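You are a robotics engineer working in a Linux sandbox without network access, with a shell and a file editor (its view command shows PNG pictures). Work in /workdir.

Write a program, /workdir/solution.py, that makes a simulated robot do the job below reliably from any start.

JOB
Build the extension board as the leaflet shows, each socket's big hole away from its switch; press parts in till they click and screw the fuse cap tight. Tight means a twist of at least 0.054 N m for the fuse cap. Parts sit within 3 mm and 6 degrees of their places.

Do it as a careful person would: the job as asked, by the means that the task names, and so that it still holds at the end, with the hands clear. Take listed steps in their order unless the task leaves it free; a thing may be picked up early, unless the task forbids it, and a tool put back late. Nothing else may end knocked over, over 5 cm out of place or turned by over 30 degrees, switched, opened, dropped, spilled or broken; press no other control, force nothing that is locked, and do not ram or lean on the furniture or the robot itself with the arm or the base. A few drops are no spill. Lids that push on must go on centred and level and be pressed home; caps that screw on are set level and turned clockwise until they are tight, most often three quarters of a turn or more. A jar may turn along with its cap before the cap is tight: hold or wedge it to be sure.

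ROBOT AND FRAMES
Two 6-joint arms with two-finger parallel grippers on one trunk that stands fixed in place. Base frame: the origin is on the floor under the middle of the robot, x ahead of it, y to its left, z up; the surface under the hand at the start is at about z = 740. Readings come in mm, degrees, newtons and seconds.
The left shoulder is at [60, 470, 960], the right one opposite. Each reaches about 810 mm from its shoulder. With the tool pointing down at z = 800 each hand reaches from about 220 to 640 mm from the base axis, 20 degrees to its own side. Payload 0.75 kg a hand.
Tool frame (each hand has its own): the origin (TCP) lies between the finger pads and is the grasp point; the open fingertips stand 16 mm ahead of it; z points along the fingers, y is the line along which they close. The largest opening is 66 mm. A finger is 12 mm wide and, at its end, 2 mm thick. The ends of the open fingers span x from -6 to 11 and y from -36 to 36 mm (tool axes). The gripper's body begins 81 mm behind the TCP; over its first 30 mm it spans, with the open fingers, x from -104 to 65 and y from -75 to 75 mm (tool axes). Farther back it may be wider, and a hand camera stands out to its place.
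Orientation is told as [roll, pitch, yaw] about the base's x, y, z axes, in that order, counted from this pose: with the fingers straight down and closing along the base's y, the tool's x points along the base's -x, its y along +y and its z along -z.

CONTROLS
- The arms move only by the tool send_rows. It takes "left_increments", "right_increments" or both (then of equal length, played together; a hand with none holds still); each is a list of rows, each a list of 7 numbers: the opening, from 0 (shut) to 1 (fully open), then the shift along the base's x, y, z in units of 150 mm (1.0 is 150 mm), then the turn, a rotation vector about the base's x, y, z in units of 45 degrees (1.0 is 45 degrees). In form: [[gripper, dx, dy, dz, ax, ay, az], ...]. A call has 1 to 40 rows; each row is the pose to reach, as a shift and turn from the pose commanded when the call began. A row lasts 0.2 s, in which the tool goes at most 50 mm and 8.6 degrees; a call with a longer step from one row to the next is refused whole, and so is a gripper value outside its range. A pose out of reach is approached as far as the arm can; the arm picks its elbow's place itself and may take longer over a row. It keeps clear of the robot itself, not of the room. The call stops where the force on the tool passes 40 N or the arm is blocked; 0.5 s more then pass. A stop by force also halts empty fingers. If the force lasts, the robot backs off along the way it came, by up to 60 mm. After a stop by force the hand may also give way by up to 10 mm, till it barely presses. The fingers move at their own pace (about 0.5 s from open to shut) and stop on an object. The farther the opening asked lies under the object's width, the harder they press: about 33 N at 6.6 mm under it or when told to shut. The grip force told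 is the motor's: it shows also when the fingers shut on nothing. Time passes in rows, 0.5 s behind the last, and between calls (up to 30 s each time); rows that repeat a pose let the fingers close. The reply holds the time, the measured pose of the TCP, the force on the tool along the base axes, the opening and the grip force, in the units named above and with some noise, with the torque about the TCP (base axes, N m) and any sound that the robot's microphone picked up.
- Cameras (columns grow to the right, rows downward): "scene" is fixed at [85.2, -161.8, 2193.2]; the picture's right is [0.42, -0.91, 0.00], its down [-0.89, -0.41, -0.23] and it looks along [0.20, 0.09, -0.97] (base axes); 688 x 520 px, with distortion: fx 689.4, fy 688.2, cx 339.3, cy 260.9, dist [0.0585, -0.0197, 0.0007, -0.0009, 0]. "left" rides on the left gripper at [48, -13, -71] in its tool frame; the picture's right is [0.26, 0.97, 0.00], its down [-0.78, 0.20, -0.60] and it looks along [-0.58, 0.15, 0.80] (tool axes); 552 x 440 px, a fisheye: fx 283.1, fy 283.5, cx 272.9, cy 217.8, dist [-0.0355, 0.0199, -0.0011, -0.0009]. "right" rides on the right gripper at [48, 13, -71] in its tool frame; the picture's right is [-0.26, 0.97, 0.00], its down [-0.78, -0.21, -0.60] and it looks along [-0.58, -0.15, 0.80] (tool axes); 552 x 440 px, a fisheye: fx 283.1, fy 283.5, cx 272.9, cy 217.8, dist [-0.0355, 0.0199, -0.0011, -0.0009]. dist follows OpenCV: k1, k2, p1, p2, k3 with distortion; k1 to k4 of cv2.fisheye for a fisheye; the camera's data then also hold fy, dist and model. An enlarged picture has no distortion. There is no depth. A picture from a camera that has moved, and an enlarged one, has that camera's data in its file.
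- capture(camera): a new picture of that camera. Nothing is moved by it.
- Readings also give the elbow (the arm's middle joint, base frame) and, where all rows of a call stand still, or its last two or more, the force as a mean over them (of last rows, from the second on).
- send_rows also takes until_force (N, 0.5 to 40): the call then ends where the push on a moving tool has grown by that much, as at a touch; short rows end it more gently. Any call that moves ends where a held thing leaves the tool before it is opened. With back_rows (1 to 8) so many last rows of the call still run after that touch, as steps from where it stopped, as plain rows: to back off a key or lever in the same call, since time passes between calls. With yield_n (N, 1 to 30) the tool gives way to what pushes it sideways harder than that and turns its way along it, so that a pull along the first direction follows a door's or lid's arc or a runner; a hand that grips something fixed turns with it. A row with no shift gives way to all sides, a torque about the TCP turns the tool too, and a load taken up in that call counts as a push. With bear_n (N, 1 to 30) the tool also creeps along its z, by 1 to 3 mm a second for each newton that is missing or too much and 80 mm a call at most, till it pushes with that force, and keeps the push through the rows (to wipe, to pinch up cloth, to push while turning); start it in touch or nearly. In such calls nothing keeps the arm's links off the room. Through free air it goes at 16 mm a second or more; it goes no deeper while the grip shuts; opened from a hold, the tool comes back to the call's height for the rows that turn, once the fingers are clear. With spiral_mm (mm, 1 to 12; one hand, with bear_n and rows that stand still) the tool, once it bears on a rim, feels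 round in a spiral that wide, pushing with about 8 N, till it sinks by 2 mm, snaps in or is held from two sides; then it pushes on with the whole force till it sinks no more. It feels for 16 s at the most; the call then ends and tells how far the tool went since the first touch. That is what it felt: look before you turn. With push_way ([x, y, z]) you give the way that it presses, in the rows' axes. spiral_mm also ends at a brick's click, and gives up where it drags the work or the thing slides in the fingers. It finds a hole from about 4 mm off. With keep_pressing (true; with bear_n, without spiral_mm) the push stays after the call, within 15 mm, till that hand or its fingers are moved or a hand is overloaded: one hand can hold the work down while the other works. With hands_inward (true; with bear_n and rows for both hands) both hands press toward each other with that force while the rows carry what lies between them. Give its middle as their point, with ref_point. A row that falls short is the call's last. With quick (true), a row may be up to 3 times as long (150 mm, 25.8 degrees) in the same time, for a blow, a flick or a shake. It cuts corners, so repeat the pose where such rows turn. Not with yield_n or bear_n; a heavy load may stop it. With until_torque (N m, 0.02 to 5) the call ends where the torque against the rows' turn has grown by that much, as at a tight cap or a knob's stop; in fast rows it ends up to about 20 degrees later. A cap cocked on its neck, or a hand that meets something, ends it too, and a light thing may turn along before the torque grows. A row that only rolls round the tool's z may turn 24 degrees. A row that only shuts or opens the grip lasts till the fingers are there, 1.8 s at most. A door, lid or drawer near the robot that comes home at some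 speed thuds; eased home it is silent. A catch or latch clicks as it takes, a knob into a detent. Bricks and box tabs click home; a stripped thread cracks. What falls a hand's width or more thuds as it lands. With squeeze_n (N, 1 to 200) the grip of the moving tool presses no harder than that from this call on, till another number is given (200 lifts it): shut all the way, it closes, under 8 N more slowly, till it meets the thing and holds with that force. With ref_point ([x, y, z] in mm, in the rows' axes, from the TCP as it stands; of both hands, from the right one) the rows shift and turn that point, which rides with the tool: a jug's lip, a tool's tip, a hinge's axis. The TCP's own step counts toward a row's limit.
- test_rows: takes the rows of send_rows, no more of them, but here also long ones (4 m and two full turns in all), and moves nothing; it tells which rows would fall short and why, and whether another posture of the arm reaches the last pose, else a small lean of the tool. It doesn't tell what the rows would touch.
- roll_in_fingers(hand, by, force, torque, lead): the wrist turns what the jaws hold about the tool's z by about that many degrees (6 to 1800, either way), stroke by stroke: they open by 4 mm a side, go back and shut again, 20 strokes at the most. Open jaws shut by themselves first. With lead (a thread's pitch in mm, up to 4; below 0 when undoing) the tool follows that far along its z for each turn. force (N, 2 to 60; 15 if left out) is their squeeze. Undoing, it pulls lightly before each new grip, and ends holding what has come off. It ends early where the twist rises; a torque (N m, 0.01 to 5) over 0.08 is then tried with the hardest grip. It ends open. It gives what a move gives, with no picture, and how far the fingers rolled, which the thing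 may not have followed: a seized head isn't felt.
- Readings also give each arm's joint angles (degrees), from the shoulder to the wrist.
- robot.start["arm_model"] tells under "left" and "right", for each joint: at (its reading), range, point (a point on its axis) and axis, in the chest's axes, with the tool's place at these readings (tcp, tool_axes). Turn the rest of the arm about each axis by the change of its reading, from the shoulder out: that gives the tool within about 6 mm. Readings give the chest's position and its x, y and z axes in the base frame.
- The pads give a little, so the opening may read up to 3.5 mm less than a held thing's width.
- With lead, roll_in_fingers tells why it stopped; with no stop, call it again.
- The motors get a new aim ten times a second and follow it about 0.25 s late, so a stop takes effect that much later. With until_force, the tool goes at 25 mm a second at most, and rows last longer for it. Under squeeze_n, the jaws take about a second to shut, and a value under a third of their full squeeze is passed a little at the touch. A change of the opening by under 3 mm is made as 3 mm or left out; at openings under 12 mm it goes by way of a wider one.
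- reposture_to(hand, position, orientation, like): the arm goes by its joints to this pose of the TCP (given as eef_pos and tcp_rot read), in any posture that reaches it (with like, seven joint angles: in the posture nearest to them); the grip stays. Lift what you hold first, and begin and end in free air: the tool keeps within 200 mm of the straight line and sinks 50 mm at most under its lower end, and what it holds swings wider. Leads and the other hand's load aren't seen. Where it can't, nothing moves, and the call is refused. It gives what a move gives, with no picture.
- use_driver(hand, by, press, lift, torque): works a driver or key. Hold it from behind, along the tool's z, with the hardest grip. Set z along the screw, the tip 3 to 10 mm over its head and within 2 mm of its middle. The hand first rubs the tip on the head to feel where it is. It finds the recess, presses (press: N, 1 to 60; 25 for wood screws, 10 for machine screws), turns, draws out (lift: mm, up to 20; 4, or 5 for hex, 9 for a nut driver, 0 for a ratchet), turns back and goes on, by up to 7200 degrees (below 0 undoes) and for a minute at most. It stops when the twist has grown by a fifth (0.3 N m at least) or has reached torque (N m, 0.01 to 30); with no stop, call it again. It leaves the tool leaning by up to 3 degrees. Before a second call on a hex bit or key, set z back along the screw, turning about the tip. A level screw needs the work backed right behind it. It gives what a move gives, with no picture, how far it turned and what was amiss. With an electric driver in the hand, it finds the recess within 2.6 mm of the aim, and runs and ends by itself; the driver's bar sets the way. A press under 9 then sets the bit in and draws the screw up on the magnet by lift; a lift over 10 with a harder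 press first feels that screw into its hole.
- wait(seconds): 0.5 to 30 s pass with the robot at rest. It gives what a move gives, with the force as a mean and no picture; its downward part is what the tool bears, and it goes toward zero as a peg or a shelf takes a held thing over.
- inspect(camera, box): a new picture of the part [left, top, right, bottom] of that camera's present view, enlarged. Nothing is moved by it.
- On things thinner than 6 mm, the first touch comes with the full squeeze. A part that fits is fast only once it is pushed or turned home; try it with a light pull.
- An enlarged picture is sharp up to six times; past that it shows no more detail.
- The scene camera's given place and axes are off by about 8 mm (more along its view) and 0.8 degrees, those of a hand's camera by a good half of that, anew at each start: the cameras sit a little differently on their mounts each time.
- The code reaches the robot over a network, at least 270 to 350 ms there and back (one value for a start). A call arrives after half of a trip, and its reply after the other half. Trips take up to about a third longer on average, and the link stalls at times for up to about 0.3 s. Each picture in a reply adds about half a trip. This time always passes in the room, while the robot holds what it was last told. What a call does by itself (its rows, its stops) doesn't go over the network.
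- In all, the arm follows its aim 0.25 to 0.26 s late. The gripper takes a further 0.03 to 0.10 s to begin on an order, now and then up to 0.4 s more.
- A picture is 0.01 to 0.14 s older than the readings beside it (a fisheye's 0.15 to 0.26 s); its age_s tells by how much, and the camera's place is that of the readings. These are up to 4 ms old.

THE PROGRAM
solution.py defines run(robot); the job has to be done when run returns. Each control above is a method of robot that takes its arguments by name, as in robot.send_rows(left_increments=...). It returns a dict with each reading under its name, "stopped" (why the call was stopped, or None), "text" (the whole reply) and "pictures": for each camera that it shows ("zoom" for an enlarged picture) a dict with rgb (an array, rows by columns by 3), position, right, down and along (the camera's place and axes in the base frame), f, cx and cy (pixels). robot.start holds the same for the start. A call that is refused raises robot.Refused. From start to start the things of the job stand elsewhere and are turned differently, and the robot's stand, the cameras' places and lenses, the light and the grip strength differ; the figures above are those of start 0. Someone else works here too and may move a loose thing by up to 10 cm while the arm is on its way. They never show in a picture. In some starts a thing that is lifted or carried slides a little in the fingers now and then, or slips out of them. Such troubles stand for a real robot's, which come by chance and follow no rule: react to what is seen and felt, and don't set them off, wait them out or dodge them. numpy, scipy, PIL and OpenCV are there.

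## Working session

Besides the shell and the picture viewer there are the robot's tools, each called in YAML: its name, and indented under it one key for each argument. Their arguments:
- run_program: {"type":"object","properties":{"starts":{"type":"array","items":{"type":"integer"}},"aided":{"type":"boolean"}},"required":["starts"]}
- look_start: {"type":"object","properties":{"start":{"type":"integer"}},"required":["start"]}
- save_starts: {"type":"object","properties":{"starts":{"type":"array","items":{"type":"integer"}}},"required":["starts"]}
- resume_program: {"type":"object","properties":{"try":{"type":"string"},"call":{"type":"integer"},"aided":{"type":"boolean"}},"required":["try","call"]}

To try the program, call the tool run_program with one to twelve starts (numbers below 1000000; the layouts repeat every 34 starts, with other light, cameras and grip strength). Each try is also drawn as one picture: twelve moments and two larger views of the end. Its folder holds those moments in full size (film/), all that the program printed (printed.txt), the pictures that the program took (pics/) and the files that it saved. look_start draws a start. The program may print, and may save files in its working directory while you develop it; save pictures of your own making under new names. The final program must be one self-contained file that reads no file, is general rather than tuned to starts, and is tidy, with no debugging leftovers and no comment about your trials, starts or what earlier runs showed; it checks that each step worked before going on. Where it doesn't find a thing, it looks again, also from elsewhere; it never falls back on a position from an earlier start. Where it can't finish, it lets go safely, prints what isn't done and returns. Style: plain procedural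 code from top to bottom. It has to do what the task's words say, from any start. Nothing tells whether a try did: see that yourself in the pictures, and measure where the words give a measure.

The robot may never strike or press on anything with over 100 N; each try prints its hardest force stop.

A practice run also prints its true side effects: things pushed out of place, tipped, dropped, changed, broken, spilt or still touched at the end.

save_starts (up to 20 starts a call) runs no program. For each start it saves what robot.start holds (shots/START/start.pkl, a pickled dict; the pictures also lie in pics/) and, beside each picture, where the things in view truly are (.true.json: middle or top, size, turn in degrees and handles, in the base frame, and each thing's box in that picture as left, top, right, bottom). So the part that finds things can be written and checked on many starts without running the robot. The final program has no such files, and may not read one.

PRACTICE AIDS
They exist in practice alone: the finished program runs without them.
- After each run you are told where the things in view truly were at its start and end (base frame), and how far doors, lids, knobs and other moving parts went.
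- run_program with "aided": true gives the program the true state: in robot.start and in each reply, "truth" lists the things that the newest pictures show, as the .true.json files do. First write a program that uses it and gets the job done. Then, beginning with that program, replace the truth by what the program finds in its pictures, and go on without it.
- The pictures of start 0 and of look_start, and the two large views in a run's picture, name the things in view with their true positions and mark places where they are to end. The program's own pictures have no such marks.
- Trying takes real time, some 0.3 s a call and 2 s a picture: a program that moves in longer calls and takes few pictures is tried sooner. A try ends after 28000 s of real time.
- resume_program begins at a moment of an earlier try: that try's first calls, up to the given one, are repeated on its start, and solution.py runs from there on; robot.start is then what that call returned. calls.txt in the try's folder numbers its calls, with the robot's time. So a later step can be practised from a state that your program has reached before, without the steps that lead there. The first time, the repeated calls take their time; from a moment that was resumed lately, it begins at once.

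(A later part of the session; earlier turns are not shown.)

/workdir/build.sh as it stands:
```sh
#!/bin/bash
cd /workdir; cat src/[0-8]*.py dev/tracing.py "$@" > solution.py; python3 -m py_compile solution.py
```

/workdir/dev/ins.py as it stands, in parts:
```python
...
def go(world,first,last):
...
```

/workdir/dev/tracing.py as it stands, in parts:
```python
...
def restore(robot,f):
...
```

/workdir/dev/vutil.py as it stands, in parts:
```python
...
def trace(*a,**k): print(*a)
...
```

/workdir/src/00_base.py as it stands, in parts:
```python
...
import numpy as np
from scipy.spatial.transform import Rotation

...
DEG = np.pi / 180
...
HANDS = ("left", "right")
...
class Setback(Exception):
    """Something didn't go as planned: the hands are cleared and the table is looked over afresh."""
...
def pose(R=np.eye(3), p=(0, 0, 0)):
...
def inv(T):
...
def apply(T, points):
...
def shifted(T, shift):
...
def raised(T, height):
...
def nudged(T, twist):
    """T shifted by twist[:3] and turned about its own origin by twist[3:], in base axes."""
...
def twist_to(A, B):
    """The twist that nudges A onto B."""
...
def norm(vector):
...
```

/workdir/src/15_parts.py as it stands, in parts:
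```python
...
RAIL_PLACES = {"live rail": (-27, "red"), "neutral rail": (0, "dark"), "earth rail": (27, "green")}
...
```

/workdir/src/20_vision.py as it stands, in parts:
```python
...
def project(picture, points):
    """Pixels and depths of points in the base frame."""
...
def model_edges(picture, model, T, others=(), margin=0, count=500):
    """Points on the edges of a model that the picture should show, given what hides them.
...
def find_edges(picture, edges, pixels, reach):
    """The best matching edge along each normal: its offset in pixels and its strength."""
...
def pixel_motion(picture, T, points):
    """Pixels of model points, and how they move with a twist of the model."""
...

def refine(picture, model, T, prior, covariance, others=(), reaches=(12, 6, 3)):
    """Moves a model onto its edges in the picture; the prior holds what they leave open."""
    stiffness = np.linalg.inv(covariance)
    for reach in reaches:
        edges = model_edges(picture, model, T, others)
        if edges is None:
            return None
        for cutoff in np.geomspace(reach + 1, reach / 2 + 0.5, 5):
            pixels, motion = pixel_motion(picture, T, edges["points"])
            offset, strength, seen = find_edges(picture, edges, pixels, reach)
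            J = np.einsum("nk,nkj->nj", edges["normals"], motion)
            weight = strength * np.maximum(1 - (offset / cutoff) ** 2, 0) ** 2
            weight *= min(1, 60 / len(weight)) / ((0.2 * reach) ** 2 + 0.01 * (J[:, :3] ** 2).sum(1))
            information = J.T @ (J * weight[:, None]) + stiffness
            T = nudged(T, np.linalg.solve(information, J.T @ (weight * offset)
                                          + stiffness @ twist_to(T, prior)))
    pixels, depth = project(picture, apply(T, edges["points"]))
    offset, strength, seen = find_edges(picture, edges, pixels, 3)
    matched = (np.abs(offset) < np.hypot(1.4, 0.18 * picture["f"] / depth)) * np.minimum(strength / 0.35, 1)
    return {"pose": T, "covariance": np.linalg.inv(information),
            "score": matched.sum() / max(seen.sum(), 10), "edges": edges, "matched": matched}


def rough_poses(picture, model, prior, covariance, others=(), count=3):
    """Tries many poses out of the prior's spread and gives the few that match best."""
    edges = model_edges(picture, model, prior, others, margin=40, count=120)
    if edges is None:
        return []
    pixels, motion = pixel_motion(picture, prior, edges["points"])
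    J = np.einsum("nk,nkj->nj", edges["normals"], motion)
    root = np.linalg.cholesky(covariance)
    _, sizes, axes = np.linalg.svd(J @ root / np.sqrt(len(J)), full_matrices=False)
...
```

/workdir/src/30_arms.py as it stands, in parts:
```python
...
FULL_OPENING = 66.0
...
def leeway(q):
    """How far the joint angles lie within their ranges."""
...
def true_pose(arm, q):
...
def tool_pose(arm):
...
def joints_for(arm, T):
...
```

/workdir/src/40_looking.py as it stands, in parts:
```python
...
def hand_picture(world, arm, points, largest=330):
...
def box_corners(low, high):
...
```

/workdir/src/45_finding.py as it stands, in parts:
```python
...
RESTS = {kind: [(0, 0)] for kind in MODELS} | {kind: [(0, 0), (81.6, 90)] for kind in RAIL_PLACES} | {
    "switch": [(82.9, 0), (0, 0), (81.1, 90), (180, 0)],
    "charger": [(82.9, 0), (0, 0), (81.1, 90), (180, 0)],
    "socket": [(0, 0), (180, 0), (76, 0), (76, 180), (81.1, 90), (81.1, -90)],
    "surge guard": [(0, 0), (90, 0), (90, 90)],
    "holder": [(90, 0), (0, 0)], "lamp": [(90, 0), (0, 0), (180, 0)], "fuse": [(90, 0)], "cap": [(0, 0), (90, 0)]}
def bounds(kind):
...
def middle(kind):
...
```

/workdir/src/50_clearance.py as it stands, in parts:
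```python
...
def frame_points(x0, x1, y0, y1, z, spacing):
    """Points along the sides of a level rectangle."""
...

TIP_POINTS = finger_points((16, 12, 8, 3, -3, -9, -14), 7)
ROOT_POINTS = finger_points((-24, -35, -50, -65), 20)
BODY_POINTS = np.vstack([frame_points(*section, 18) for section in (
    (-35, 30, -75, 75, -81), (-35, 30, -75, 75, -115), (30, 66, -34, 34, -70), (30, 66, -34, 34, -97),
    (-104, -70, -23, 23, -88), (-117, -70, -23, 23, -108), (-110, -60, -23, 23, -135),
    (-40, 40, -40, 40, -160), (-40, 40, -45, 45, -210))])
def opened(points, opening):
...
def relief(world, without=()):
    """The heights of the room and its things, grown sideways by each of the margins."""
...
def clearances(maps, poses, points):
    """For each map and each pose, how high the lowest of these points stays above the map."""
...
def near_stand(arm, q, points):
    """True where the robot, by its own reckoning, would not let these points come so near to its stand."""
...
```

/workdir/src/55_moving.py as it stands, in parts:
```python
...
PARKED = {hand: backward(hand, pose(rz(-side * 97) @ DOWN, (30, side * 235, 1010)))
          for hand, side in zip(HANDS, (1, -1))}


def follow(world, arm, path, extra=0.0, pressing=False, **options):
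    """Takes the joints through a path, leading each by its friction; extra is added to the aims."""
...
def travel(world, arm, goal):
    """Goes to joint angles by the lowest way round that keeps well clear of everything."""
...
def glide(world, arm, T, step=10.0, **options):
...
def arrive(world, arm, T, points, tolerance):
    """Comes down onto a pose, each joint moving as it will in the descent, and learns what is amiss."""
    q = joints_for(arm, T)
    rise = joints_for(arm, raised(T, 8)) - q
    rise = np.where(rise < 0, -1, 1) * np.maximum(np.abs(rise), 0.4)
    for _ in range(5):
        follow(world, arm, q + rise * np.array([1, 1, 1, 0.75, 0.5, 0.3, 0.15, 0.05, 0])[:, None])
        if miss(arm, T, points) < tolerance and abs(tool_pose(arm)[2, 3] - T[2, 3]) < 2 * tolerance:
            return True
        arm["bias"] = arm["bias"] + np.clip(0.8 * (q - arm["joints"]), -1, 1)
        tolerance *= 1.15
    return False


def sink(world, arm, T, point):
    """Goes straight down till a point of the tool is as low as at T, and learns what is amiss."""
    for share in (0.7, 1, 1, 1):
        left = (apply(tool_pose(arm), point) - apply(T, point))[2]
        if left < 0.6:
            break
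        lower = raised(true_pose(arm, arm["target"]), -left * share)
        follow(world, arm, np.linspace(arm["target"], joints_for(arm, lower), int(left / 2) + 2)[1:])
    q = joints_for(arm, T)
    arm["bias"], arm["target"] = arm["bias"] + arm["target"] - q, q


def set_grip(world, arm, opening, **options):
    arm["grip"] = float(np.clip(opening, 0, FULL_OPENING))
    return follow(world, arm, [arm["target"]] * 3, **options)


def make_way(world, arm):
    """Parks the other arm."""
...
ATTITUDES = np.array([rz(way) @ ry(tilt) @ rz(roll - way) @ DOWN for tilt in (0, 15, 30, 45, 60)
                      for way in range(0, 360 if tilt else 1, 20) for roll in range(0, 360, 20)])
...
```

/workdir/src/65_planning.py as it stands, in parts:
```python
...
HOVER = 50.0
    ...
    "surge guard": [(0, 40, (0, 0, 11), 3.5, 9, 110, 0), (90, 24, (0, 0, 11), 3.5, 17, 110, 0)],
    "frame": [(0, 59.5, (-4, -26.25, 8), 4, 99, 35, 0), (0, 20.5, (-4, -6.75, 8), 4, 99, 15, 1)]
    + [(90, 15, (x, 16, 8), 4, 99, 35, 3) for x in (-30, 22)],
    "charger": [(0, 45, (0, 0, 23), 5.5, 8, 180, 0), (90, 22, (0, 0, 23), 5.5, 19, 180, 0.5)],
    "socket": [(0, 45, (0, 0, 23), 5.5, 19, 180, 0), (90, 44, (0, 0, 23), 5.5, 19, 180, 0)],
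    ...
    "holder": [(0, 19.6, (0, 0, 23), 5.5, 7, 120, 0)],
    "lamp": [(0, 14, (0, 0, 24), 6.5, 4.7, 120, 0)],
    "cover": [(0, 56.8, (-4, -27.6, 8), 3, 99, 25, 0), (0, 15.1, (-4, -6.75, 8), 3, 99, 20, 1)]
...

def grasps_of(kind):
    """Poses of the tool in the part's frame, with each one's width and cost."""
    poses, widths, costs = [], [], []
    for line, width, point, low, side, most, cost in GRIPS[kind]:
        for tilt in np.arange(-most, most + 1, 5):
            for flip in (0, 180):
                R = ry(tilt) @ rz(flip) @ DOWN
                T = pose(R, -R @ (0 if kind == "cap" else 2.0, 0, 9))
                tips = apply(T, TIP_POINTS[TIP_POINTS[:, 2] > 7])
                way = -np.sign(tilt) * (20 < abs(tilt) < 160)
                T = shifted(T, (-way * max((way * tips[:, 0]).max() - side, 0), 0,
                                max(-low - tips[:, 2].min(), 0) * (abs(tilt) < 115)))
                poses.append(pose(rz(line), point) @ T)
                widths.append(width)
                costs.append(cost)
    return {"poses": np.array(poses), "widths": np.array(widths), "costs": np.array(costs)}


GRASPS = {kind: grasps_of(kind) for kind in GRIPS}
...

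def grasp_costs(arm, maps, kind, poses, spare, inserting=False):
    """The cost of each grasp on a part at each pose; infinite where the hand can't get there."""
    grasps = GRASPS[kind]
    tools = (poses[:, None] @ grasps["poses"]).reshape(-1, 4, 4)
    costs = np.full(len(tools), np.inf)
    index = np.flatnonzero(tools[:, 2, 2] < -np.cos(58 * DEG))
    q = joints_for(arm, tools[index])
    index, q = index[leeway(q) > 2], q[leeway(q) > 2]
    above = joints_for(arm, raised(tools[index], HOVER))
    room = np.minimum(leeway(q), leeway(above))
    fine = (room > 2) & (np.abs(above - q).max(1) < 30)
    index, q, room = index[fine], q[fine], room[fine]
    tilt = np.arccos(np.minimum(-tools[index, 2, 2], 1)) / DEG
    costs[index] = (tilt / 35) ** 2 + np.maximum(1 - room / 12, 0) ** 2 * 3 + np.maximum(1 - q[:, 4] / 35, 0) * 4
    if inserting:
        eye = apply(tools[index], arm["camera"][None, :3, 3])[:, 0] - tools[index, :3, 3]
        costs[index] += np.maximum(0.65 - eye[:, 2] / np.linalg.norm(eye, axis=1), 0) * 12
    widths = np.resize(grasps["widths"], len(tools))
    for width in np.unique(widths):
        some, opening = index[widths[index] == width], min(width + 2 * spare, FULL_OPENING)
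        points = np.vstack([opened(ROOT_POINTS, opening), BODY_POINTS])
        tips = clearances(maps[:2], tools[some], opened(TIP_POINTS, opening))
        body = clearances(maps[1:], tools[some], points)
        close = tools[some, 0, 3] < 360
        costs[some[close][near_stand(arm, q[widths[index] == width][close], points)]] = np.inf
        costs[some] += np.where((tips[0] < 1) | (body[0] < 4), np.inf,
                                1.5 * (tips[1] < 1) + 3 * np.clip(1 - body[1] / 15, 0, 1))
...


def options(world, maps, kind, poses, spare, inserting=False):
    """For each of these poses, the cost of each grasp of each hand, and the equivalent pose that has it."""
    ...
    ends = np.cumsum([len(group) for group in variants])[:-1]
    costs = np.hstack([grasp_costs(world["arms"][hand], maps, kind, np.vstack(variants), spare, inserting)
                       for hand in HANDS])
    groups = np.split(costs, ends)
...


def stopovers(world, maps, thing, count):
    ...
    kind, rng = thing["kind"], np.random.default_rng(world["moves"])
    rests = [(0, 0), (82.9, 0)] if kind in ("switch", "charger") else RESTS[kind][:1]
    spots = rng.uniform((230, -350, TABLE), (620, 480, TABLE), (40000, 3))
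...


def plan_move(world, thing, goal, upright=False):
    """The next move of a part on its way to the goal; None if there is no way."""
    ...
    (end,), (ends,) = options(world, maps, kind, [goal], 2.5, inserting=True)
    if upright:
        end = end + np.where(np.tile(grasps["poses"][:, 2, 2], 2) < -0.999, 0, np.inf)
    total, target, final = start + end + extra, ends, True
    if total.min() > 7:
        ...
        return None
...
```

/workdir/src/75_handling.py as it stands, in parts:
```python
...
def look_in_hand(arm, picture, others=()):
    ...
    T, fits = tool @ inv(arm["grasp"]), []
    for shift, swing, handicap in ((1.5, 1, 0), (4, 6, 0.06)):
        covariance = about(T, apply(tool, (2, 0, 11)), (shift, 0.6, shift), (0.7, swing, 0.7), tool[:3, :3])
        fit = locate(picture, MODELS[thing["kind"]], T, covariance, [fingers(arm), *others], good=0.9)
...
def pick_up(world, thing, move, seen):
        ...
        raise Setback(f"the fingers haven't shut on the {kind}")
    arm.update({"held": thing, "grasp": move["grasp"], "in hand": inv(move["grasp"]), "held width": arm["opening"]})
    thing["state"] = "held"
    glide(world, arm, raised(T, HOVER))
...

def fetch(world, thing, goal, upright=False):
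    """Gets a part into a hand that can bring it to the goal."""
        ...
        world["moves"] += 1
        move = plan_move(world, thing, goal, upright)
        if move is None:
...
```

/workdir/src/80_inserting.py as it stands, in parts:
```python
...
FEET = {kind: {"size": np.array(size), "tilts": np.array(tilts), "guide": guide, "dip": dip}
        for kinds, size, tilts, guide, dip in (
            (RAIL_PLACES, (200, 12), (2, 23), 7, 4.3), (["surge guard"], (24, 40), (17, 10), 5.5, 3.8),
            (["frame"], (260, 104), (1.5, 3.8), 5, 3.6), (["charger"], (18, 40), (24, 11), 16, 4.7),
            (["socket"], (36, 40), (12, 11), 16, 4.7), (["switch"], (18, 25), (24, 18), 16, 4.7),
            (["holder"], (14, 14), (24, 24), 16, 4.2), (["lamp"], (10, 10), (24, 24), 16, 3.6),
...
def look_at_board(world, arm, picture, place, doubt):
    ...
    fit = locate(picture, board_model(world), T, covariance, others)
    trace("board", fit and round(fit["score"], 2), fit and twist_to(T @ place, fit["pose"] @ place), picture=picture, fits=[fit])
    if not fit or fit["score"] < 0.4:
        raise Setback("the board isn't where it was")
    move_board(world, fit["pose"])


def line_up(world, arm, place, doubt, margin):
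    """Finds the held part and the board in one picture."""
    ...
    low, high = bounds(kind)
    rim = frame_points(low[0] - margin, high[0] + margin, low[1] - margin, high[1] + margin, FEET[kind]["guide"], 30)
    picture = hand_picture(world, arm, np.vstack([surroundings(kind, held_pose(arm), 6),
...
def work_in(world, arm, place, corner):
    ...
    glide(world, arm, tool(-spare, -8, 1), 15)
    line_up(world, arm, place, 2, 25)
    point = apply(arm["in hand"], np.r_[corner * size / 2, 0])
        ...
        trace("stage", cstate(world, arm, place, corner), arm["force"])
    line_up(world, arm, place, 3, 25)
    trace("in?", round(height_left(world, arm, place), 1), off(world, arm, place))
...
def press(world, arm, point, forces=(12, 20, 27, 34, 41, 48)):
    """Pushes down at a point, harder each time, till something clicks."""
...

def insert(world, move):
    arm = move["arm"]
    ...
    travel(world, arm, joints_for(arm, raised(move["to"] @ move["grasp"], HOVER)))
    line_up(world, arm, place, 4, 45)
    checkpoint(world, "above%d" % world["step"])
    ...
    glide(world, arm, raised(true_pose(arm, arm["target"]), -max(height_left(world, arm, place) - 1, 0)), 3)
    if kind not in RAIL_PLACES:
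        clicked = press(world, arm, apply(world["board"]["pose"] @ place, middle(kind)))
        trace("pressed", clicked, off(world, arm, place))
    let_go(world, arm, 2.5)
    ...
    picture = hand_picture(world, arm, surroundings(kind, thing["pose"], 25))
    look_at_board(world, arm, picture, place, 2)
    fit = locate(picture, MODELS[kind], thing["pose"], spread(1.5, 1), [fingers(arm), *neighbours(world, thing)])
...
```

```bash
cd /workdir && grep "in hand" runs/033_start0/printed.txt | awk '{print $1,$4,$5,$6,$7,$8,$9,$10,$11,$12,$13}' | awk 'NR%6==1' ; python3 - <<'E'
s=open('src/65_planning.py').read()
old=s[s.index('def grasp_costs'):s.index('def options')]
new='''def tool_costs(arm, maps, tools, openings, inserting=False):
    """The cost of coming down to each of these poses of the tool; infinite where the hand can't."""
    costs = np.full(len(tools), np.inf)
    index = np.flatnonzero(tools[:, 2, 2] < -np.cos(58 * DEG))
    q = joints_for(arm, tools[index])
    index, q = index[leeway(q) > 2], q[leeway(q) > 2]
    above = joints_for(arm, raised(tools[index], HOVER))
    room = np.minimum(leeway(q), leeway(above))
    fine = (room > 2) & (np.abs(above - q).max(1) < 30)
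    index, q, room = index[fine], q[fine], room[fine]
    tilt = np.arccos(np.minimum(-tools[index, 2, 2], 1)) / DEG
    costs[index] = (tilt / 35) ** 2 + np.maximum(1 - room / 12, 0) ** 2 * 3 + np.maximum(1 - q[:, 4] / 35, 0) * 4
    if inserting:
        eye = apply(tools[index], arm["camera"][None, :3, 3])[:, 0] - tools[index, :3, 3]
        costs[index] += np.maximum(0.65 - eye[:, 2] / np.linalg.norm(eye, axis=1), 0) * 12
    for opening in np.unique(openings):
        some = index[openings[index] == opening]
        points = np.vstack([opened(ROOT_POINTS, opening), BODY_POINTS])
        tips = clearances(maps[:2], tools[some], opened(TIP_POINTS, opening))
        body = clearances(maps[1:], tools[some], points)
        close = tools[some, 0, 3] < 360
        costs[some[close][near_stand(arm, q[openings[index] == opening][close], points)]] = np.inf
        costs[some] += np.where((tips[0] < 1) | (body[0] < 4), np.inf,
                                1.5 * (tips[1] < 1) + 3 * np.clip(1 - body[1] / 15, 0, 1))
    return costs


'''
s=s.replace(old,new)
s=s.replace('''    costs = np.hstack([grasp_costs(world["arms"][hand], maps, kind, np.vstack(variants), spare, inserting)
                       for hand in HANDS])''','''    tools = (np.vstack(variants)[:, None] @ GRASPS[kind]["poses"]).reshape(-1, 4, 4)
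    openings = np.minimum(GRASPS[kind]["widths"] + 2 * spare, FULL_OPENING)
    costs = np.hstack([tool_costs(arm, maps, tools, np.resize(openings, len(tools)), inserting).reshape(-1, len(openings))
                       for arm in world["arms"].values()])''')
s=s.replace('(0, 0, 23), 5.5,','(0, 0, 24), 4.5,')
s=s.replace('(0, 14, (0, 0, 24), 6.5,','(0, 14, (0, 0, 24.5), 5,')
s=s.replace('(-4, -26.25, 8), 4,','(-4, -26.25, 8.5), 3.5,').replace('(-4, -6.75, 8), 4,','(-4, -6.75, 8.5), 3.5,').replace('(x, 16, 8), 4,','(x, 16, 8.5), 3.5,')
open('src/65_planning.py','w').write(s)

s=open('src/80_inserting.py').read()
s=s.replace('''def insert(world, move):''','''def touch_board(world, arms, spot):
    """Sets the shut fingertips of the best placed of these hands on a spot of the board; gives that arm."""
    maps, point = relief(world), apply(world["board"]["pose"], spot)
    tools = pose(ATTITUDES, point - ATTITUDES @ FINGERTIP)
    costs = np.array([tool_costs(arm, maps, raised(tools, 6), np.zeros(len(tools)), True) for arm in arms])
    if not np.isfinite(costs.min()):
        raise Setback("no hand can press on the board")
    arm, T = arms[costs.min(1).argmin()], tools[costs.min(0).argmin()]
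    make_way(world, arm)
    arm["grip"] = 0
    travel(world, arm, joints_for(arm, raised(T, 40)))
    look_at_board(world, arm, hand_picture(world, arm, box_corners(point - 70, point + (70, 70, 0))), pose(p=spot), 4)
    T = shifted(T, apply(world["board"]["pose"], spot) - point)
    arrive(world, arm, raised(T, 4), FINGERTIP[None], 1.2)
    glide(world, arm, T, 3)
    return arm


def press_with_fingertips(world, thing):
    spot = (22, -7) if thing["kind"] in ("frame", "cover") else (0, 0)
    arm = touch_board(world, list(world["arms"].values()), apply(thing["place"], (*spot, bounds(thing["kind"])[1][2])))
    clicked = press(world, arm, apply(true_pose(arm, arm["target"]), FINGERTIP))
    glide(world, arm, raised(true_pose(arm, arm["target"]), HOVER))
    return clicked


def insert(world, move):''')
s=s.replace('''    if kind not in RAIL_PLACES:
        clicked = press(world, arm, apply(world["board"]["pose"] @ place, middle(kind)))
''','''    clicked = kind in (*RAIL_PLACES, "fuse")
    if not clicked:
        clicked = press(world, arm, apply(world["board"]["pose"] @ place, middle(kind)), (12, 20, 27))
''')
s=s.replace('''picture=picture, fits=[fit])


''' + "",'''picture=picture, fits=[fit])


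''')
s=s.rstrip('\n')+'''
    if not clicked:
        trace("fingertips", press_with_fingertips(world, thing))


'''
open('src/80_inserting.py','w').write(s)
s=open('src/50_clearance.py').read()
s=s.replace('TIP_POINTS = finger_points','FINGERTIP = np.array([2.8, 0, 16])\nTIP_POINTS = finger_points')
open('src/50_clearance.py','w').write(s)
E
cat > dev/e27.py <<'E'
def run(robot):
    world=restore(robot,'/workdir/runs/033_start0/ck_done10.pkl')
    world['repeat']=1
    t=[t for t in world['things'] if t['kind']=='socket' and t['place'][0,3]>90][0]
    print(press_with_fingertips(world,t))
    go(world,11,14)
    world['repeat']=3
    go(world,14,16)
E
./build.sh dev/ins.py dev/e27.py
```

```text
[374] charger [(0.87), (0.79)] [-0.24 0.24 0.75 0.5 0.95 -0.08] #3
[410] charger [(0.9), (0.83)] [-2.28 0.33 0.93 0.32 -1.1 -0.18] #15
[459] socket [(0.99), (0.92)] [ 3.03 0.29 0.8 0.25 0.41 -0.13]
[499] socket [(0.87), (0.81)] [0.44 0.32 0.23 0.31 0.18 0.01] #45
[550] socket [(0.99), (0.92)] [0.83 0.57 0.48 0.35 0.15 0.07] #60
[592] socket [(0.98), (0.92)] [ 0.46 0.58 -2.06 0.07 0.49 -0.04]
[641] switch [(0.97), (0.94)] [-0.95 0.91 0.96 -0.16 0.54 -0.45] #90
[673] switch [(0.99), (0.93)] [-0.98 1.03 0.37 -0.46 0.37 -0.37] #102
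```

resume_program:
  try: "033_start0"
  call: 693

```text
start 0: the program ran to its end; ended at 1678 s after 136 calls; force stops 2, the hardest at 46 N; side effects: xb holder is still touched; picture: runs/034_start0/film.png
truly, at the start (base frame, mm): board shell middle [438.0, 24.0, 757.0], turned -91.0 degrees; earth rail middle [377.0, 322.0, 748.0], turned -67.0 degrees; neutral rail middle [305.0, 364.0, 748.0], turned 87.0 degrees; live rail middle [247.0, 272.0, 748.0], turned 89.0 degrees; surge guard middle [242.0, -253.0, 748.0], turned 26.0 degrees; grid frame middle [564.0, 444.0, 746.0], turned -69.0 degrees; socket module middle [594.0, 174.0, 754.0], turned 115.0 degrees; switch module middle [458.0, -195.0, 751.0], turned 3.0 degrees; socket module middle [311.0, 103.0, 754.0], turned -75.0 degrees; switch module middle [285.0, -402.0, 751.0], turned 12.0 degrees; socket module middle [333.0, 35.0, 754.0], turned 176.0 degrees; switch module middle [342.0, -306.0, 751.0], turned 134.0 degrees; socket module middle [325.0, -158.0, 754.0], turned 103.0 degrees; switch module middle [387.0, -382.0, 751.0], turned -23.0 degrees; charging module middle [303.0, -91.0, 751.0], turned -168.0 degrees; pilot lamp middle [556.0, 267.0, 747.0], turned 33.0 degrees
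truly, at the end (base frame, mm): board shell middle [422.0, 43.0, 757.0], turned -88.0 degrees; earth rail middle [450.0, 23.0, 754.0], turned 92.0 degrees; neutral rail middle [423.0, 22.0, 754.0], turned -88.0 degrees; live rail middle [396.0, 22.0, 754.0], turned -88.0 degrees; cartridge fuse middle [596.0, -76.0, 760.0], turned -77.0 degrees; surge guard middle [419.0, 151.0, 754.0], turned 91.0 degrees; grid frame middle [422.0, 43.0, 775.0], turned -88.0 degrees; socket module middle [445.0, 99.0, 778.0], turned -88.0 degrees; switch module middle [392.0, 46.0, 778.0], turned -87.0 degrees; socket module middle [446.0, 48.0, 778.0], turned -88.0 degrees; switch module middle [395.0, -58.0, 778.0], turned -87.0 degrees; socket module middle [449.0, -56.0, 778.0], turned -88.0 degrees; switch module middle [391.0, 98.0, 778.0], turned -88.0 degrees; socket module middle [448.0, -4.0, 778.0], turned -88.0 degrees; switch module middle [394.0, -6.0, 778.0], turned -88.0 degrees; charging module middle [443.0, 149.0, 778.0], turned 91.0 degrees
1 
[790] press 12 [ 0.23 -1.02  1.5  -1.4  -1.83  1.48] [ 1.2  2.9 19.5] 
[791] ROBOT send_rows heard: snap
[791] press 20 [ 0.46 -1.15  0.68 -2.3  -2.37  1.79] [ 4.1  7.2 27.5] 
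[792] pressed True [-0.86  0.2   0.05 -1.27  0.12  1.09] 
[795] board 0.94 [-0.17 -0.    0.27 -0.01  0.06  0.02] #29
[795] check 1.0 [ 0.95 -0.07  1.22 -0.06 -2.18  0.81] #30
CHECKPOINT done13 795
===== 14 holder
[795] plan holder right True 6.1 19.6 [397.05 138.64 765.25] tilts [48, 40] 
[797] look holder [(0.82)] [-3.21 -3.94  0.85 -1.07 -1.12 -1.53] #31
[800] at grasp [-0.64 -0.28  0.68  0.02 -0.02  0.12] [-2.6 -2.3  2.4] 
[801] shut 18.2 19.6 [ 0.38  0.75  0.48  0.26 -0.2   0.3 ] [-0.6 -1.4  3. ] 
[805] in hand holder [(0.78), (0.7)] [-0.4   0.81 -1.56 -0.05 -1.11  0.01] #32
[805] board 0.94 [ 0.57 -0.25 -1.41 -0.2   0.1  -0.61] #33
CHECKPOINT above14 805
[805] corners [ 53.24  54.5   63.5    8.9   16.49 123.14  58.55  51.1 ] [-11. -11. -14.   5.   9. -24. -13. -11.] [16. 12. 11. 13.  6.  2.  8. 13.] [43. 45. 43. 17.  3. -3.  7. 22.] 
[807] in hand holder [(0.82), (0.76)] [-0.29  1.01 -1.31 -0.33 -0.81 -0.29] #34
[807] board 0.86 [-0.74  0.06  0.32 -0.46 -0.5  -0.07] #35
[810] above [-0.71  0.71] [ -2.66  -3.06  -3.22 -16.99 -16.85   0.01] 
[814] dipped [ -6.56  -1.85  -0.15 -17.33 -18.29   0.16] [ -4.3 -11.2  12.5] 
[815] stage [ -4.72  -2.34   0.79 -16.72 -18.38  -0.64] [2.9 6.5 1. ] 
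[816] stage [ 0.33 -0.78 14.08 -0.17 -0.35 -1.01] [ -4.7 -12.4   6.4] 
[817] stage [-0.55 -0.44 14.75 -0.04 -0.27 -0.81] [ -9.2 -17.3  10.9] 
[818] in hand holder [(0.81), (0.75)] [-0.94  0.62 -1.49 -0.31 -3.37 -0.08] #36
[818] board 0.93 [ 0.95  0.41 -0.92 -0.42 -0.05  0.04] #37
[818] in? 2.8 [ 0.31  0.04  2.46  0.45  2.02 -0.99] 
[819] corners [ 53.34  54.58  54.32  11.18  31.63 127.03  57.16  51.32] [-11. -11. -11.   5.   7. -23. -12. -11.] [16. 13. 12. 13.  5.  1.  7. 13.] [42. 46. 42. 11. -2. -5.  6. 21.] 
[821] in hand holder [(0.44), (0.8)] [ -3.7    0.34  -4.72   0.85 -13.44   1.46] #38
[821] board 0.43 [-0.41  0.92  1.29  0.01 -0.1   0.3 ] #39
[826] above [-0.71  0.71] [ -2.22  -4.32  -3.45 -16.94 -16.91  -0.04] 
[829] ROBOT send_rows stopped in row 3 (right hand): the force on the tool passed its limit at 40 N (the readings are from after the stop); the commanded pose is now the measured one
SETBACK the right arm was stopped: stopped in row 3 (right hand): the force on the tool passed its limit at 40 N (the readings are from after the stop); the commanded pose is now the measured one
```

```bash
cd /workdir; grep -v "\] board\|corners" runs/034_start0/printed.txt | cut -c1-150 | head -150
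```

```text
[699] press 12 [ 0.3   0.64  1.79  0.24 -0.2   0.1 ] [-3.6 -4.6 18.6] 
[700] press 20 [ 0.1   0.63  1.68  0.34 -0.1  -0.  ] [-2.7 -4.  25.6] 
[701] ROBOT send_rows heard: snap
[701] press 27 [ 0.21  0.11  0.79  0.44 -0.1  -0.  ] [ 4.9  3.5 34.9] 
True
===== 11 switch
[703] plan switch right True 3.2 30 [395.1   26.35 763.84] tilts [48, 35] 
[705] look switch [(0.82)] [-2.61 -2.41  0.11  0.01  0.96  1.23] #2
[707] at grasp [-0.27  1.26 -0.13  0.25  0.16  0.01] [-2.4 -2.7  1.9] 
[708] shut 28.9 30 [ 0.26  1.5  -0.21  0.13  0.14 -0.03] [-2.2 -3.1  2.9] 
[711] in hand switch [(0.99), (0.93)] [-0.62  0.8  -0.56  0.21  0.48  0.11] #3
CHECKPOINT above11 711
[713] in hand switch [(0.92), (0.88)] [-1.05  0.53 -0.43  0.1   0.16  0.12] #5
[715] above [1 1] [ -3.58  -2.78  -3.1  -17.98  23.93  -0.15] 
[717] dipped [ -2.83  -3.19   4.11 -18.06  23.91  -0.17] [0.5 1.3 3. ] 
[718] stage [ -3.78  -1.81   5.98 -17.71  24.39  -0.5 ] [ -3.9 -11.7   2.4] 
[719] stage [ 1.17  0.91  9.19 -0.04  0.13 -0.34] [1.7 1.  3.5] 
[720] stage [ 0.72  0.8  13.4   0.28 -0.13 -0.32] [-1.3  2.3  2.8] 
[721] in hand switch [(0.99), (0.94)] [-0.69  0.65 -0.46  0.1   0.37  0.03] #7
[721] in? 3.7 [ 0.01 -0.22  3.55  0.3  -0.39 -0.03] 
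[721] TRIES switch 1 1 
[723] press 12 [-1.51  0.87  0.58 -1.17 -1.47  0.52] [ 3.2  9.7 17.2] 
[724] press 20 [-1.58  0.64  0.73 -2.17 -2.85  1.65] [ 4.2 12.6 24.5] 
[725] ROBOT send_rows heard: snap
[725] press 27 [-1.83 -1.49 -1.12 -3.51 -4.42  3.07] [ 5.6 16.7 30.8] 
[726] pressed True [-3.36  0.39 -1.62 -1.08  0.5   2.01] 
[729] check 1.0 [ 0.12 -0.18  1.05 -0.08 -0.26  1.11] #10
CHECKPOINT done11 729
===== 12 switch
[729] plan switch right True 6.3 30 [395.86 -24.84 763.75] tilts [38, 45] 
[731] look switch [(0.83)] [-4.01 -3.74  0.68  0.35  0.83  0.13] #11
[734] at grasp [ 1.45  1.79  0.87  0.02 -0.44  0.11] [-1.4 -0.8  2.7] 
[735] shut 28.9 30 [ 1.46  1.89  0.77  0.08 -0.47 -0.03] [-2.8 -2.   2.7] 
[738] in hand switch [(0.94), (0.89)] [0.59 0.37 0.56 0.36 1.31 0.76] #12
CHECKPOINT above12 738
[740] in hand switch [(0.92), (0.85)] [0.34 0.3  0.48 0.55 1.35 0.49] #14
[743] above [ 1 -1] [-2.37 -1.8  -3.72 17.72 23.93 -0.06] 
[747] dipped [-1.91 -1.03  3.   17.82 23.69 -0.27] [ 0.8 -4.4 10.9] 
[748] stage [ 2.46  2.65  5.87 18.05 23.72 -0.3 ] [-5.  -6.3  8.6] 
[749] stage [ 5.8   4.27  7.88 -0.91 -0.18 -0.25] [ 4.8  6.3 -2.9] 
[750] stage [ 4.09  3.66  8.41 -0.9  -0.52 -0.73] [ 6.6  7.8 -1.7] 
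[751] in hand switch [(0.91), (0.88)] [ 0.02  0.41 -0.02  0.34 -0.09  0.79] #16
[751] in? 8.3 [-0.46 -0.11  8.   -0.58  1.14 -0.14] 
[751] TRIES switch 1 1 
[753] ROBOT send_rows heard: snap
[753] press 12 [ 2.51  2.16  4.42 -1.15 -1.88  0.26] [ 0.2  5.2 23.3] 
[754] pressed True [-3.05  0.31  0.02 -1.17  1.51  0.86] 
[757] check 1.0 [-0.02 -0.02  0.63  0.16 -0.15  0.85] #19
CHECKPOINT done12 757
===== 13 switch
[757] plan switch right False 7.0 30 [ 456.09 -293.26  748.84] tilts [7, 7] 
[759] look switch [(0.75)] [-6.26 -4.49  0.75  0.11  1.29 -0.57] #20
[762] at grasp [-0.23  0.17  0.97 -0.14  0.01 -0.44] [ 1.2 -1.1  1.7] 
[763] shut 28.9 30 [-0.53  0.17  0.77 -0.14  0.01 -0.34] [ 0.6 -0.1  5.8] 
[766] in hand switch [(0.76), (0.69)] [-1.13  0.62  0.77 -0.09 -0.59  0.13] #21
[768] put down [ 0.5   0.82 -0.06 -0.13 -0.13 -0.19] [-1.6 -0.3  7.8] 
[770] plan switch right True 2.8 30 [400.23 -73.63 764.02] tilts [43, 40] 
[772] look switch [(0.84)] [1.03 1.77 0.63 0.74 0.41 0.01] #22
[775] at grasp [-0.02  0.24 -0.65 -0.07  0.25  0.15] [-4.1 -3.8  3.5] 
[776] shut 28.9 30 [ 0.28  0.35 -0.55 -0.07 -0.05 -0.08] [-4.1 -4.8  3.7] 
[779] in hand switch [(0.92), (0.87)] [-1.61  0.69 -0.11 -0.41  0.1   1.03] #23
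CHECKPOINT above13 779
[781] in hand switch [(0.93), (0.87)] [-1.88  0.41 -0.26  0.11 -0.13  0.97] #25
[782] above [-1 -1] [ -2.95  -1.87  -2.12  18.06 -23.88  -0.07] 
[784] dipped [ -2.61  -2.13   4.33  18.1  -23.84   0.05] [-4.3 -2.6  2.1] 
[785] stage [ -1.03  -1.91   4.9   18.35 -23.83   0.57] [-3.3  0.6  1.2] 
[786] stage [ 1.14  1.45  8.65 -0.26 -0.02  0.48] [ 2.9  3.2 -3.4] 
[787] stage [ 1.53  0.96 12.42 -0.13 -0.01 -0.28] [-1.  -0.4  2. ] 
[788] in hand switch [(0.99), (0.9)] [-1.82  0.42 -0.03 -0.01  0.17  0.81] #27
[788] in? 4.0 [-0.02 -0.49  3.85 -0.29 -0.33 -0.71] 
[788] TRIES switch 1 1 
[790] press 12 [ 0.23 -1.02  1.5  -1.4  -1.83  1.48] [ 1.2  2.9 19.5] 
[791] ROBOT send_rows heard: snap
[791] press 20 [ 0.46 -1.15  0.68 -2.3  -2.37  1.79] [ 4.1  7.2 27.5] 
[792] pressed True [-0.86  0.2   0.05 -1.27  0.12  1.09] 
[795] check 1.0 [ 0.95 -0.07  1.22 -0.06 -2.18  0.81] #30
CHECKPOINT done13 795
===== 14 holder
[795] plan holder right True 6.1 19.6 [397.05 138.64 765.25] tilts [48, 40] 
[797] look holder [(0.82)] [-3.21 -3.94  0.85 -1.07 -1.12 -1.53] #31
[800] at grasp [-0.64 -0.28  0.68  0.02 -0.02  0.12] [-2.6 -2.3  2.4] 
[801] shut 18.2 19.6 [ 0.38  0.75  0.48  0.26 -0.2   0.3 ] [-0.6 -1.4  3. ] 
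[805] in hand holder [(0.78), (0.7)] [-0.4   0.81 -1.56 -0.05 -1.11  0.01] #32
CHECKPOINT above14 805
[807] in hand holder [(0.82), (0.76)] [-0.29  1.01 -1.31 -0.33 -0.81 -0.29] #34
[810] above [-0.71  0.71] [ -2.66  -3.06  -3.22 -16.99 -16.85   0.01] 
[814] dipped [ -6.56  -1.85  -0.15 -17.33 -18.29   0.16] [ -4.3 -11.2  12.5] 
[815] stage [ -4.72  -2.34   0.79 -16.72 -18.38  -0.64] [2.9 6.5 1. ] 
[816] stage [ 0.33 -0.78 14.08 -0.17 -0.35 -1.01] [ -4.7 -12.4   6.4] 
[817] stage [-0.55 -0.44 14.75 -0.04 -0.27 -0.81] [ -9.2 -17.3  10.9] 
[818] in hand holder [(0.81), (0.75)] [-0.94  0.62 -1.49 -0.31 -3.37 -0.08] #36
[818] in? 2.8 [ 0.31  0.04  2.46  0.45  2.02 -0.99] 
[821] in hand holder [(0.44), (0.8)] [ -3.7    0.34  -4.72   0.85 -13.44   1.46] #38
[826] above [-0.71  0.71] [ -2.22  -4.32  -3.45 -16.94 -16.91  -0.04] 
[829] ROBOT send_rows stopped in row 3 (right hand): the force on the tool passed its limit at 40 N (the readings are from after the stop); the comman
SETBACK the right arm was stopped: stopped in row 3 (right hand): the force on the tool passed its limit at 40 N (the readings are from after the stop
```

```bash
cd /workdir && python3 mont.py v/a.png 3 0.85 runs/034_start0/o03[124689].jpg; ls runs/034_start0/film
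```

```text
00_717s.png
01_798s.png
02_842s.png
03_935s.png
04_986s.png
05_1097s.png
06_1156s.png
07_1290s.png
08_1361s.png
09_1511s.png
10_1591s.png
11_1678s.png
```

View /workdir/v/a.png

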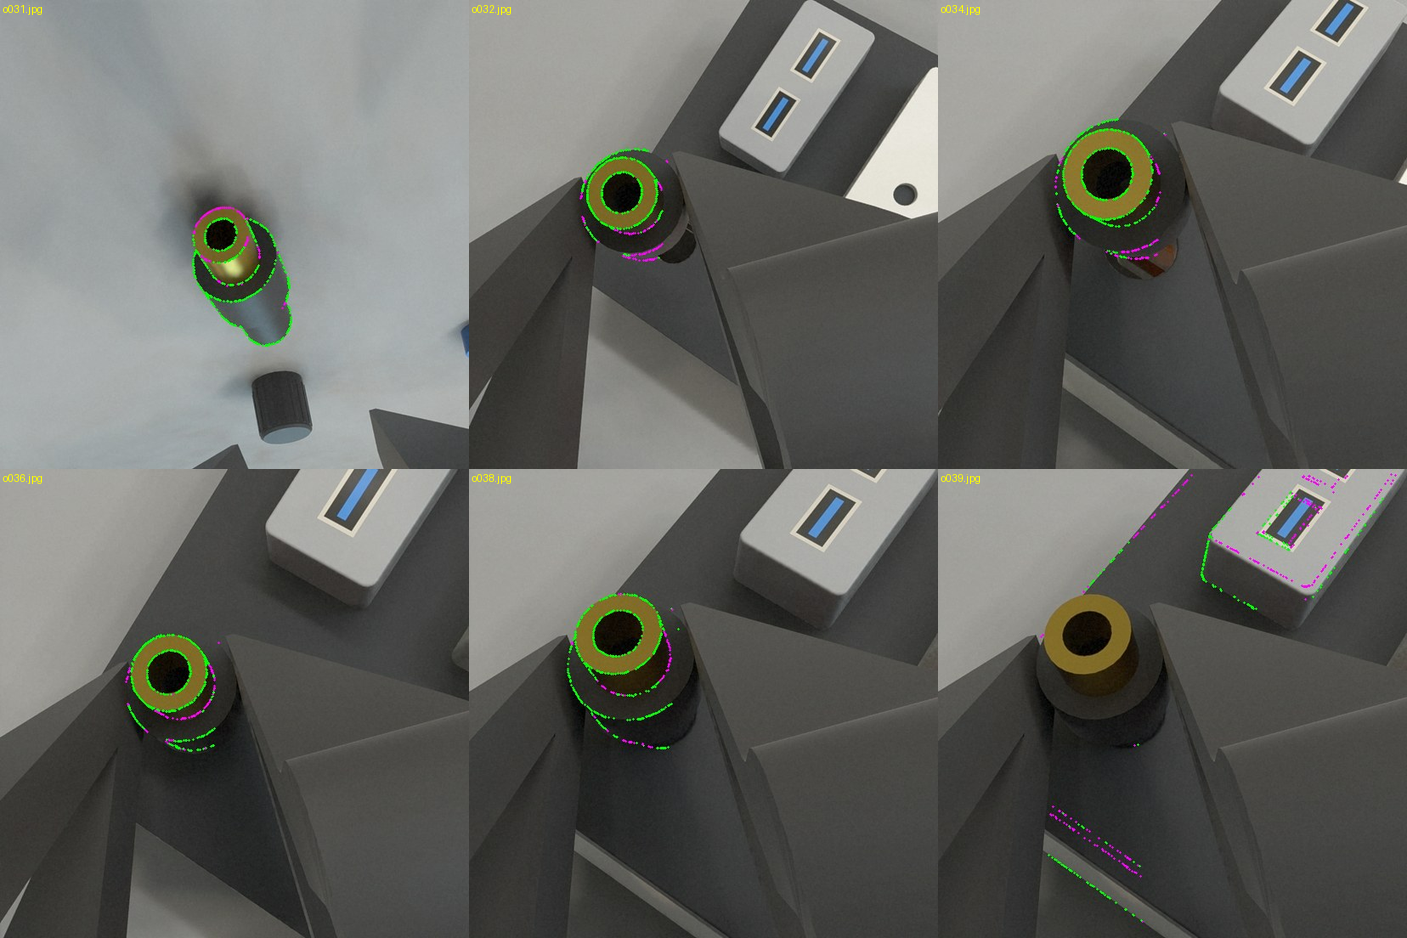

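View /workdir/runs/034_start0/film.png

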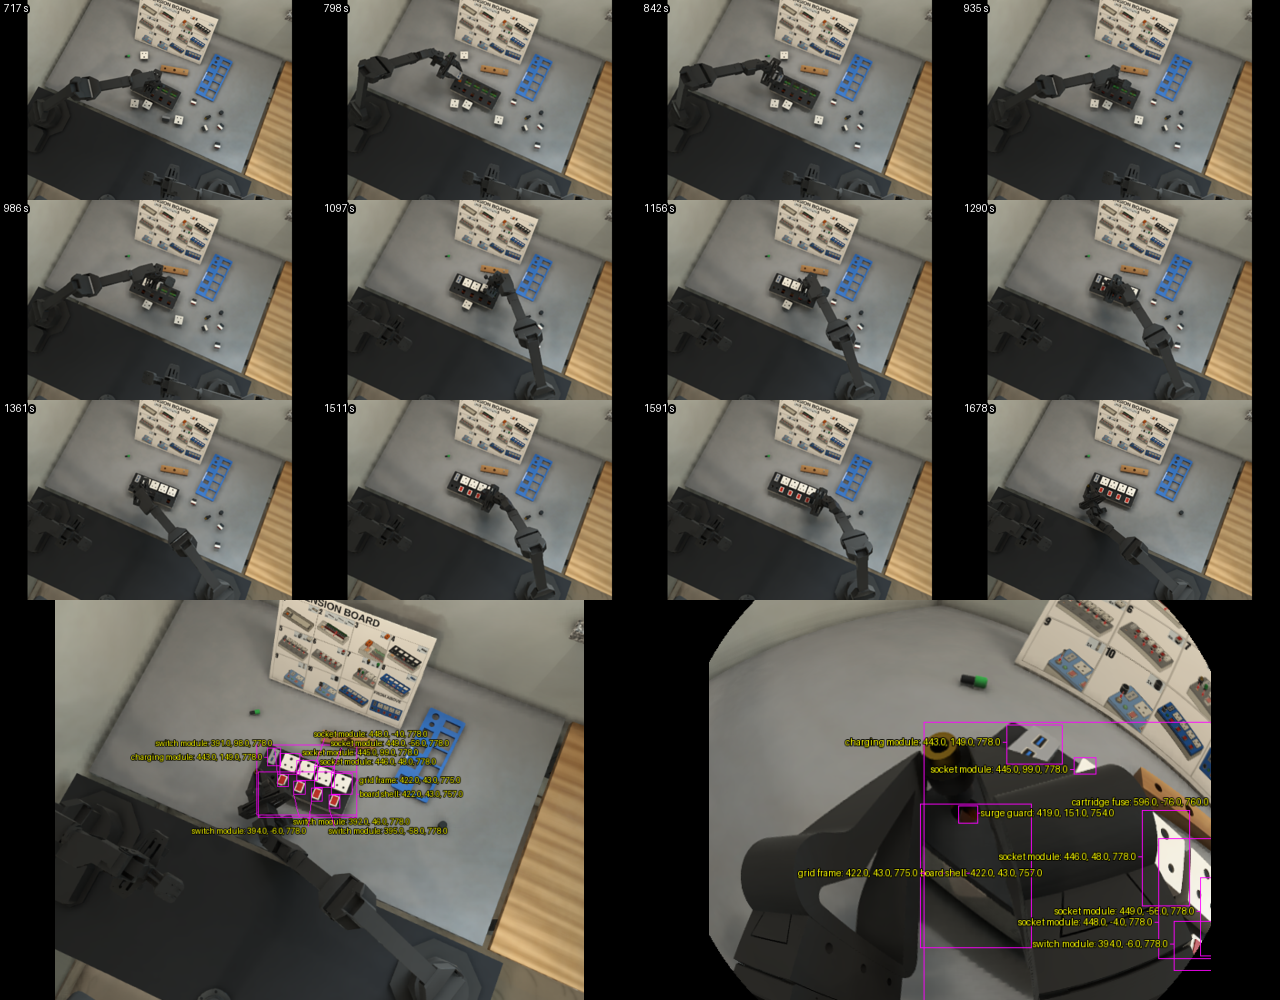

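```bash
cd /workdir && python3 - <<'E'
s=open('src/20_vision.py').read()
old=s[s.index('def refine('):s.index('def rough_poses')]
new='''def refine(picture, model, T, prior, covariance, others=(), reaches=(12, 6, 3)):
    """Moves a model onto its edges in the picture; the prior holds what they leave open.

    A seventh unknown lets the model swell by a tenth of a mm, so that a small part's size says
    little about its distance.
    """
    stiffness = np.linalg.inv(block_diag(covariance, 0.1 ** 2))
    for reach in reaches:
        edges = model_edges(picture, model, T, others)
        if edges is None:
            return None
        for cutoff in np.geomspace(reach + 1, reach / 2 + 0.5, 5):
            pixels, motion = pixel_motion(picture, T, edges["points"])
            offset, strength, seen = find_edges(picture, edges, pixels, reach)
            J = np.einsum("nk,nkj->nj", edges["normals"], motion)
            zoom, outward = np.linalg.norm(J[:, :3], axis=1), pixels - pixels.mean(0)
            J = np.c_[J, np.sum(edges["normals"] * outward, 1) * zoom / np.sqrt(outward.var(0).sum())]
            weight = strength * np.maximum(1 - (offset / cutoff) ** 2, 0) ** 2
            weight *= min(1, 60 / len(weight)) / ((0.2 * reach) ** 2 + (0.1 * zoom) ** 2)
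            information = J.T @ (J * weight[:, None]) + stiffness
            pull = J.T @ (weight * offset) + stiffness[:, :6] @ twist_to(T, prior)
            T = nudged(T, np.linalg.solve(information, pull)[:6])
    pixels, depth = project(picture, apply(T, edges["points"]))
    offset, strength, seen = find_edges(picture, edges, pixels, 3)
    matched = (np.abs(offset) < np.hypot(1.4, 0.18 * picture["f"] / depth)) * np.minimum(strength / 0.35, 1)
    return {"pose": T, "covariance": np.linalg.inv(information)[:6, :6],
            "score": matched.sum() / max(seen.sum(), 10), "edges": edges, "matched": matched}


'''
s=s.replace(old,new)
open('src/20_vision.py','w').write(s)
s=open('src/00_base.py').read()
s=s.replace('from scipy.spatial','from scipy.linalg import block_diag\nfrom scipy.spatial')
open('src/00_base.py','w').write(s)

s=open('src/55_moving.py').read()
s=s.replace('''        arm["bias"] = arm["bias"] + np.clip(0.8 * (q - arm["joints"]), -1, 1)
''','''        arm["bias"] = np.clip(arm["bias"] + 0.8 * (q - arm["joints"]), -MOST_BIAS, MOST_BIAS)
''')
s=s.replace('''          for hand, side in zip(HANDS, (1, -1))}
''','''          for hand, side in zip(HANDS, (1, -1))}
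MOST_BIAS = np.array([0.5, 0.45, 0.6, 1.0, 1.0, 1.0])
''')
old=s[s.index('def sink('):s.index('def set_grip')]
new='''def sink(world, arm, T, point):
    """Goes straight down till a point of the tool is as low as at T or is held up, and learns what is amiss."""
    for share in (0.75, 1, 1):
        aimed = true_pose(arm, arm["target"])
        left, allowed = (apply(P, point)[2] - apply(T, point)[2] for P in (tool_pose(arm), raised(aimed, 2.5)))
        step = min(left * share, allowed)
        if step < 0.6:
            break
        follow(world, arm, np.linspace(arm["target"], joints_for(arm, raised(aimed, -step)), int(step / 2) + 2)[1:])
    q = joints_for(arm, T)
    arm["bias"], arm["target"] = arm["bias"] + arm["target"] - q, q


'''
s=s.replace(old,new)
open('src/55_moving.py','w').write(s)

s=open('src/75_handling.py').read()
s=s.replace('''    arm.update({"held": thing, "grasp": move["grasp"], "in hand": inv(move["grasp"]), "held width": arm["opening"]})
''','''    grasp = move["grasp"] @ nudged(np.eye(4), twist_to(np.eye(4), inv(T) @ tool_pose(arm)) * (1, 0, 1, 0, 1, 0))
    arm.update({"held": thing, "grasp": grasp, "in hand": inv(grasp), "held width": arm["opening"]})
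''')
s=s.replace('((1.5, 1, 0), (4, 6, 0.06))','((1.1, 1, 0), (4, 6, 0.06))').replace('(shift, 0.6, shift)','(shift, 0.8, shift)')
s=s.replace('def fetch(world, thing, goal, upright=False):','def fetch(world, thing, goal):').replace('plan_move(world, thing, goal, upright)','plan_move(world, thing, goal)')
open('src/75_handling.py','w').write(s)

s=open('src/65_planning.py').read()
s=s.replace('def plan_move(world, thing, goal, upright=False):','def plan_move(world, thing, goal):')
s=s.replace('''    if upright:
        end = end + np.where(np.tile(grasps["poses"][:, 2, 2], 2) < -0.999, 0, np.inf)
''','''    slant = np.arccos(-np.tile(grasps["poses"][:, 2, 2], 2)) / DEG
    end = end + np.where(slant > MOST_SLANT.get(kind, 180), np.inf, 0)
''')
s=s.replace('''

def grasps_of(kind):''','''
# Round parts go in from a nearly upright grip, in which the camera sees their feet.
MOST_SLANT = {"holder": 16, "lamp": 16, "fuse": 16, "cap": 1}


def grasps_of(kind):''')
s=s.replace('''    rests = [(0, 0), (82.9, 0)] if kind in ("switch", "charger") else RESTS[kind][:1]''','''    rests = RESTS[kind][:2 if kind in ("switch", "charger", "holder", "lamp") else 1]''')
open('src/65_planning.py','w').write(s)
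s=open('src/80_inserting.py').read()
s=s.replace('def line_up(world, arm, place, doubt, margin):','def line_up(world, arm, place, doubt):')
s=s.replace('''    rim = frame_points(low[0] - margin, high[0] + margin, low[1] - margin, high[1] + margin, FEET[kind]["guide"], 30)''','''    rim = frame_points(low[0] - 45, high[0] + 45, low[1] - 45, high[1] + 45, FEET[kind]["guide"], 30)''')
s=s.replace('place, 2, 25)','place, 2)').replace('place, 3, 25)','place, 3)').replace('place, 4, 45)','place, 4)')
open('src/80_inserting.py','w').write(s)
E
cat > dev/e28.py <<'E'
def run(robot):
    world=restore(robot,'/workdir/runs/033_start0/ck_done10.pkl')
    world['repeat']=3
    go(world,14,16)
E
./build.sh dev/ins.py dev/e28.py
```

```text
(no output)
```

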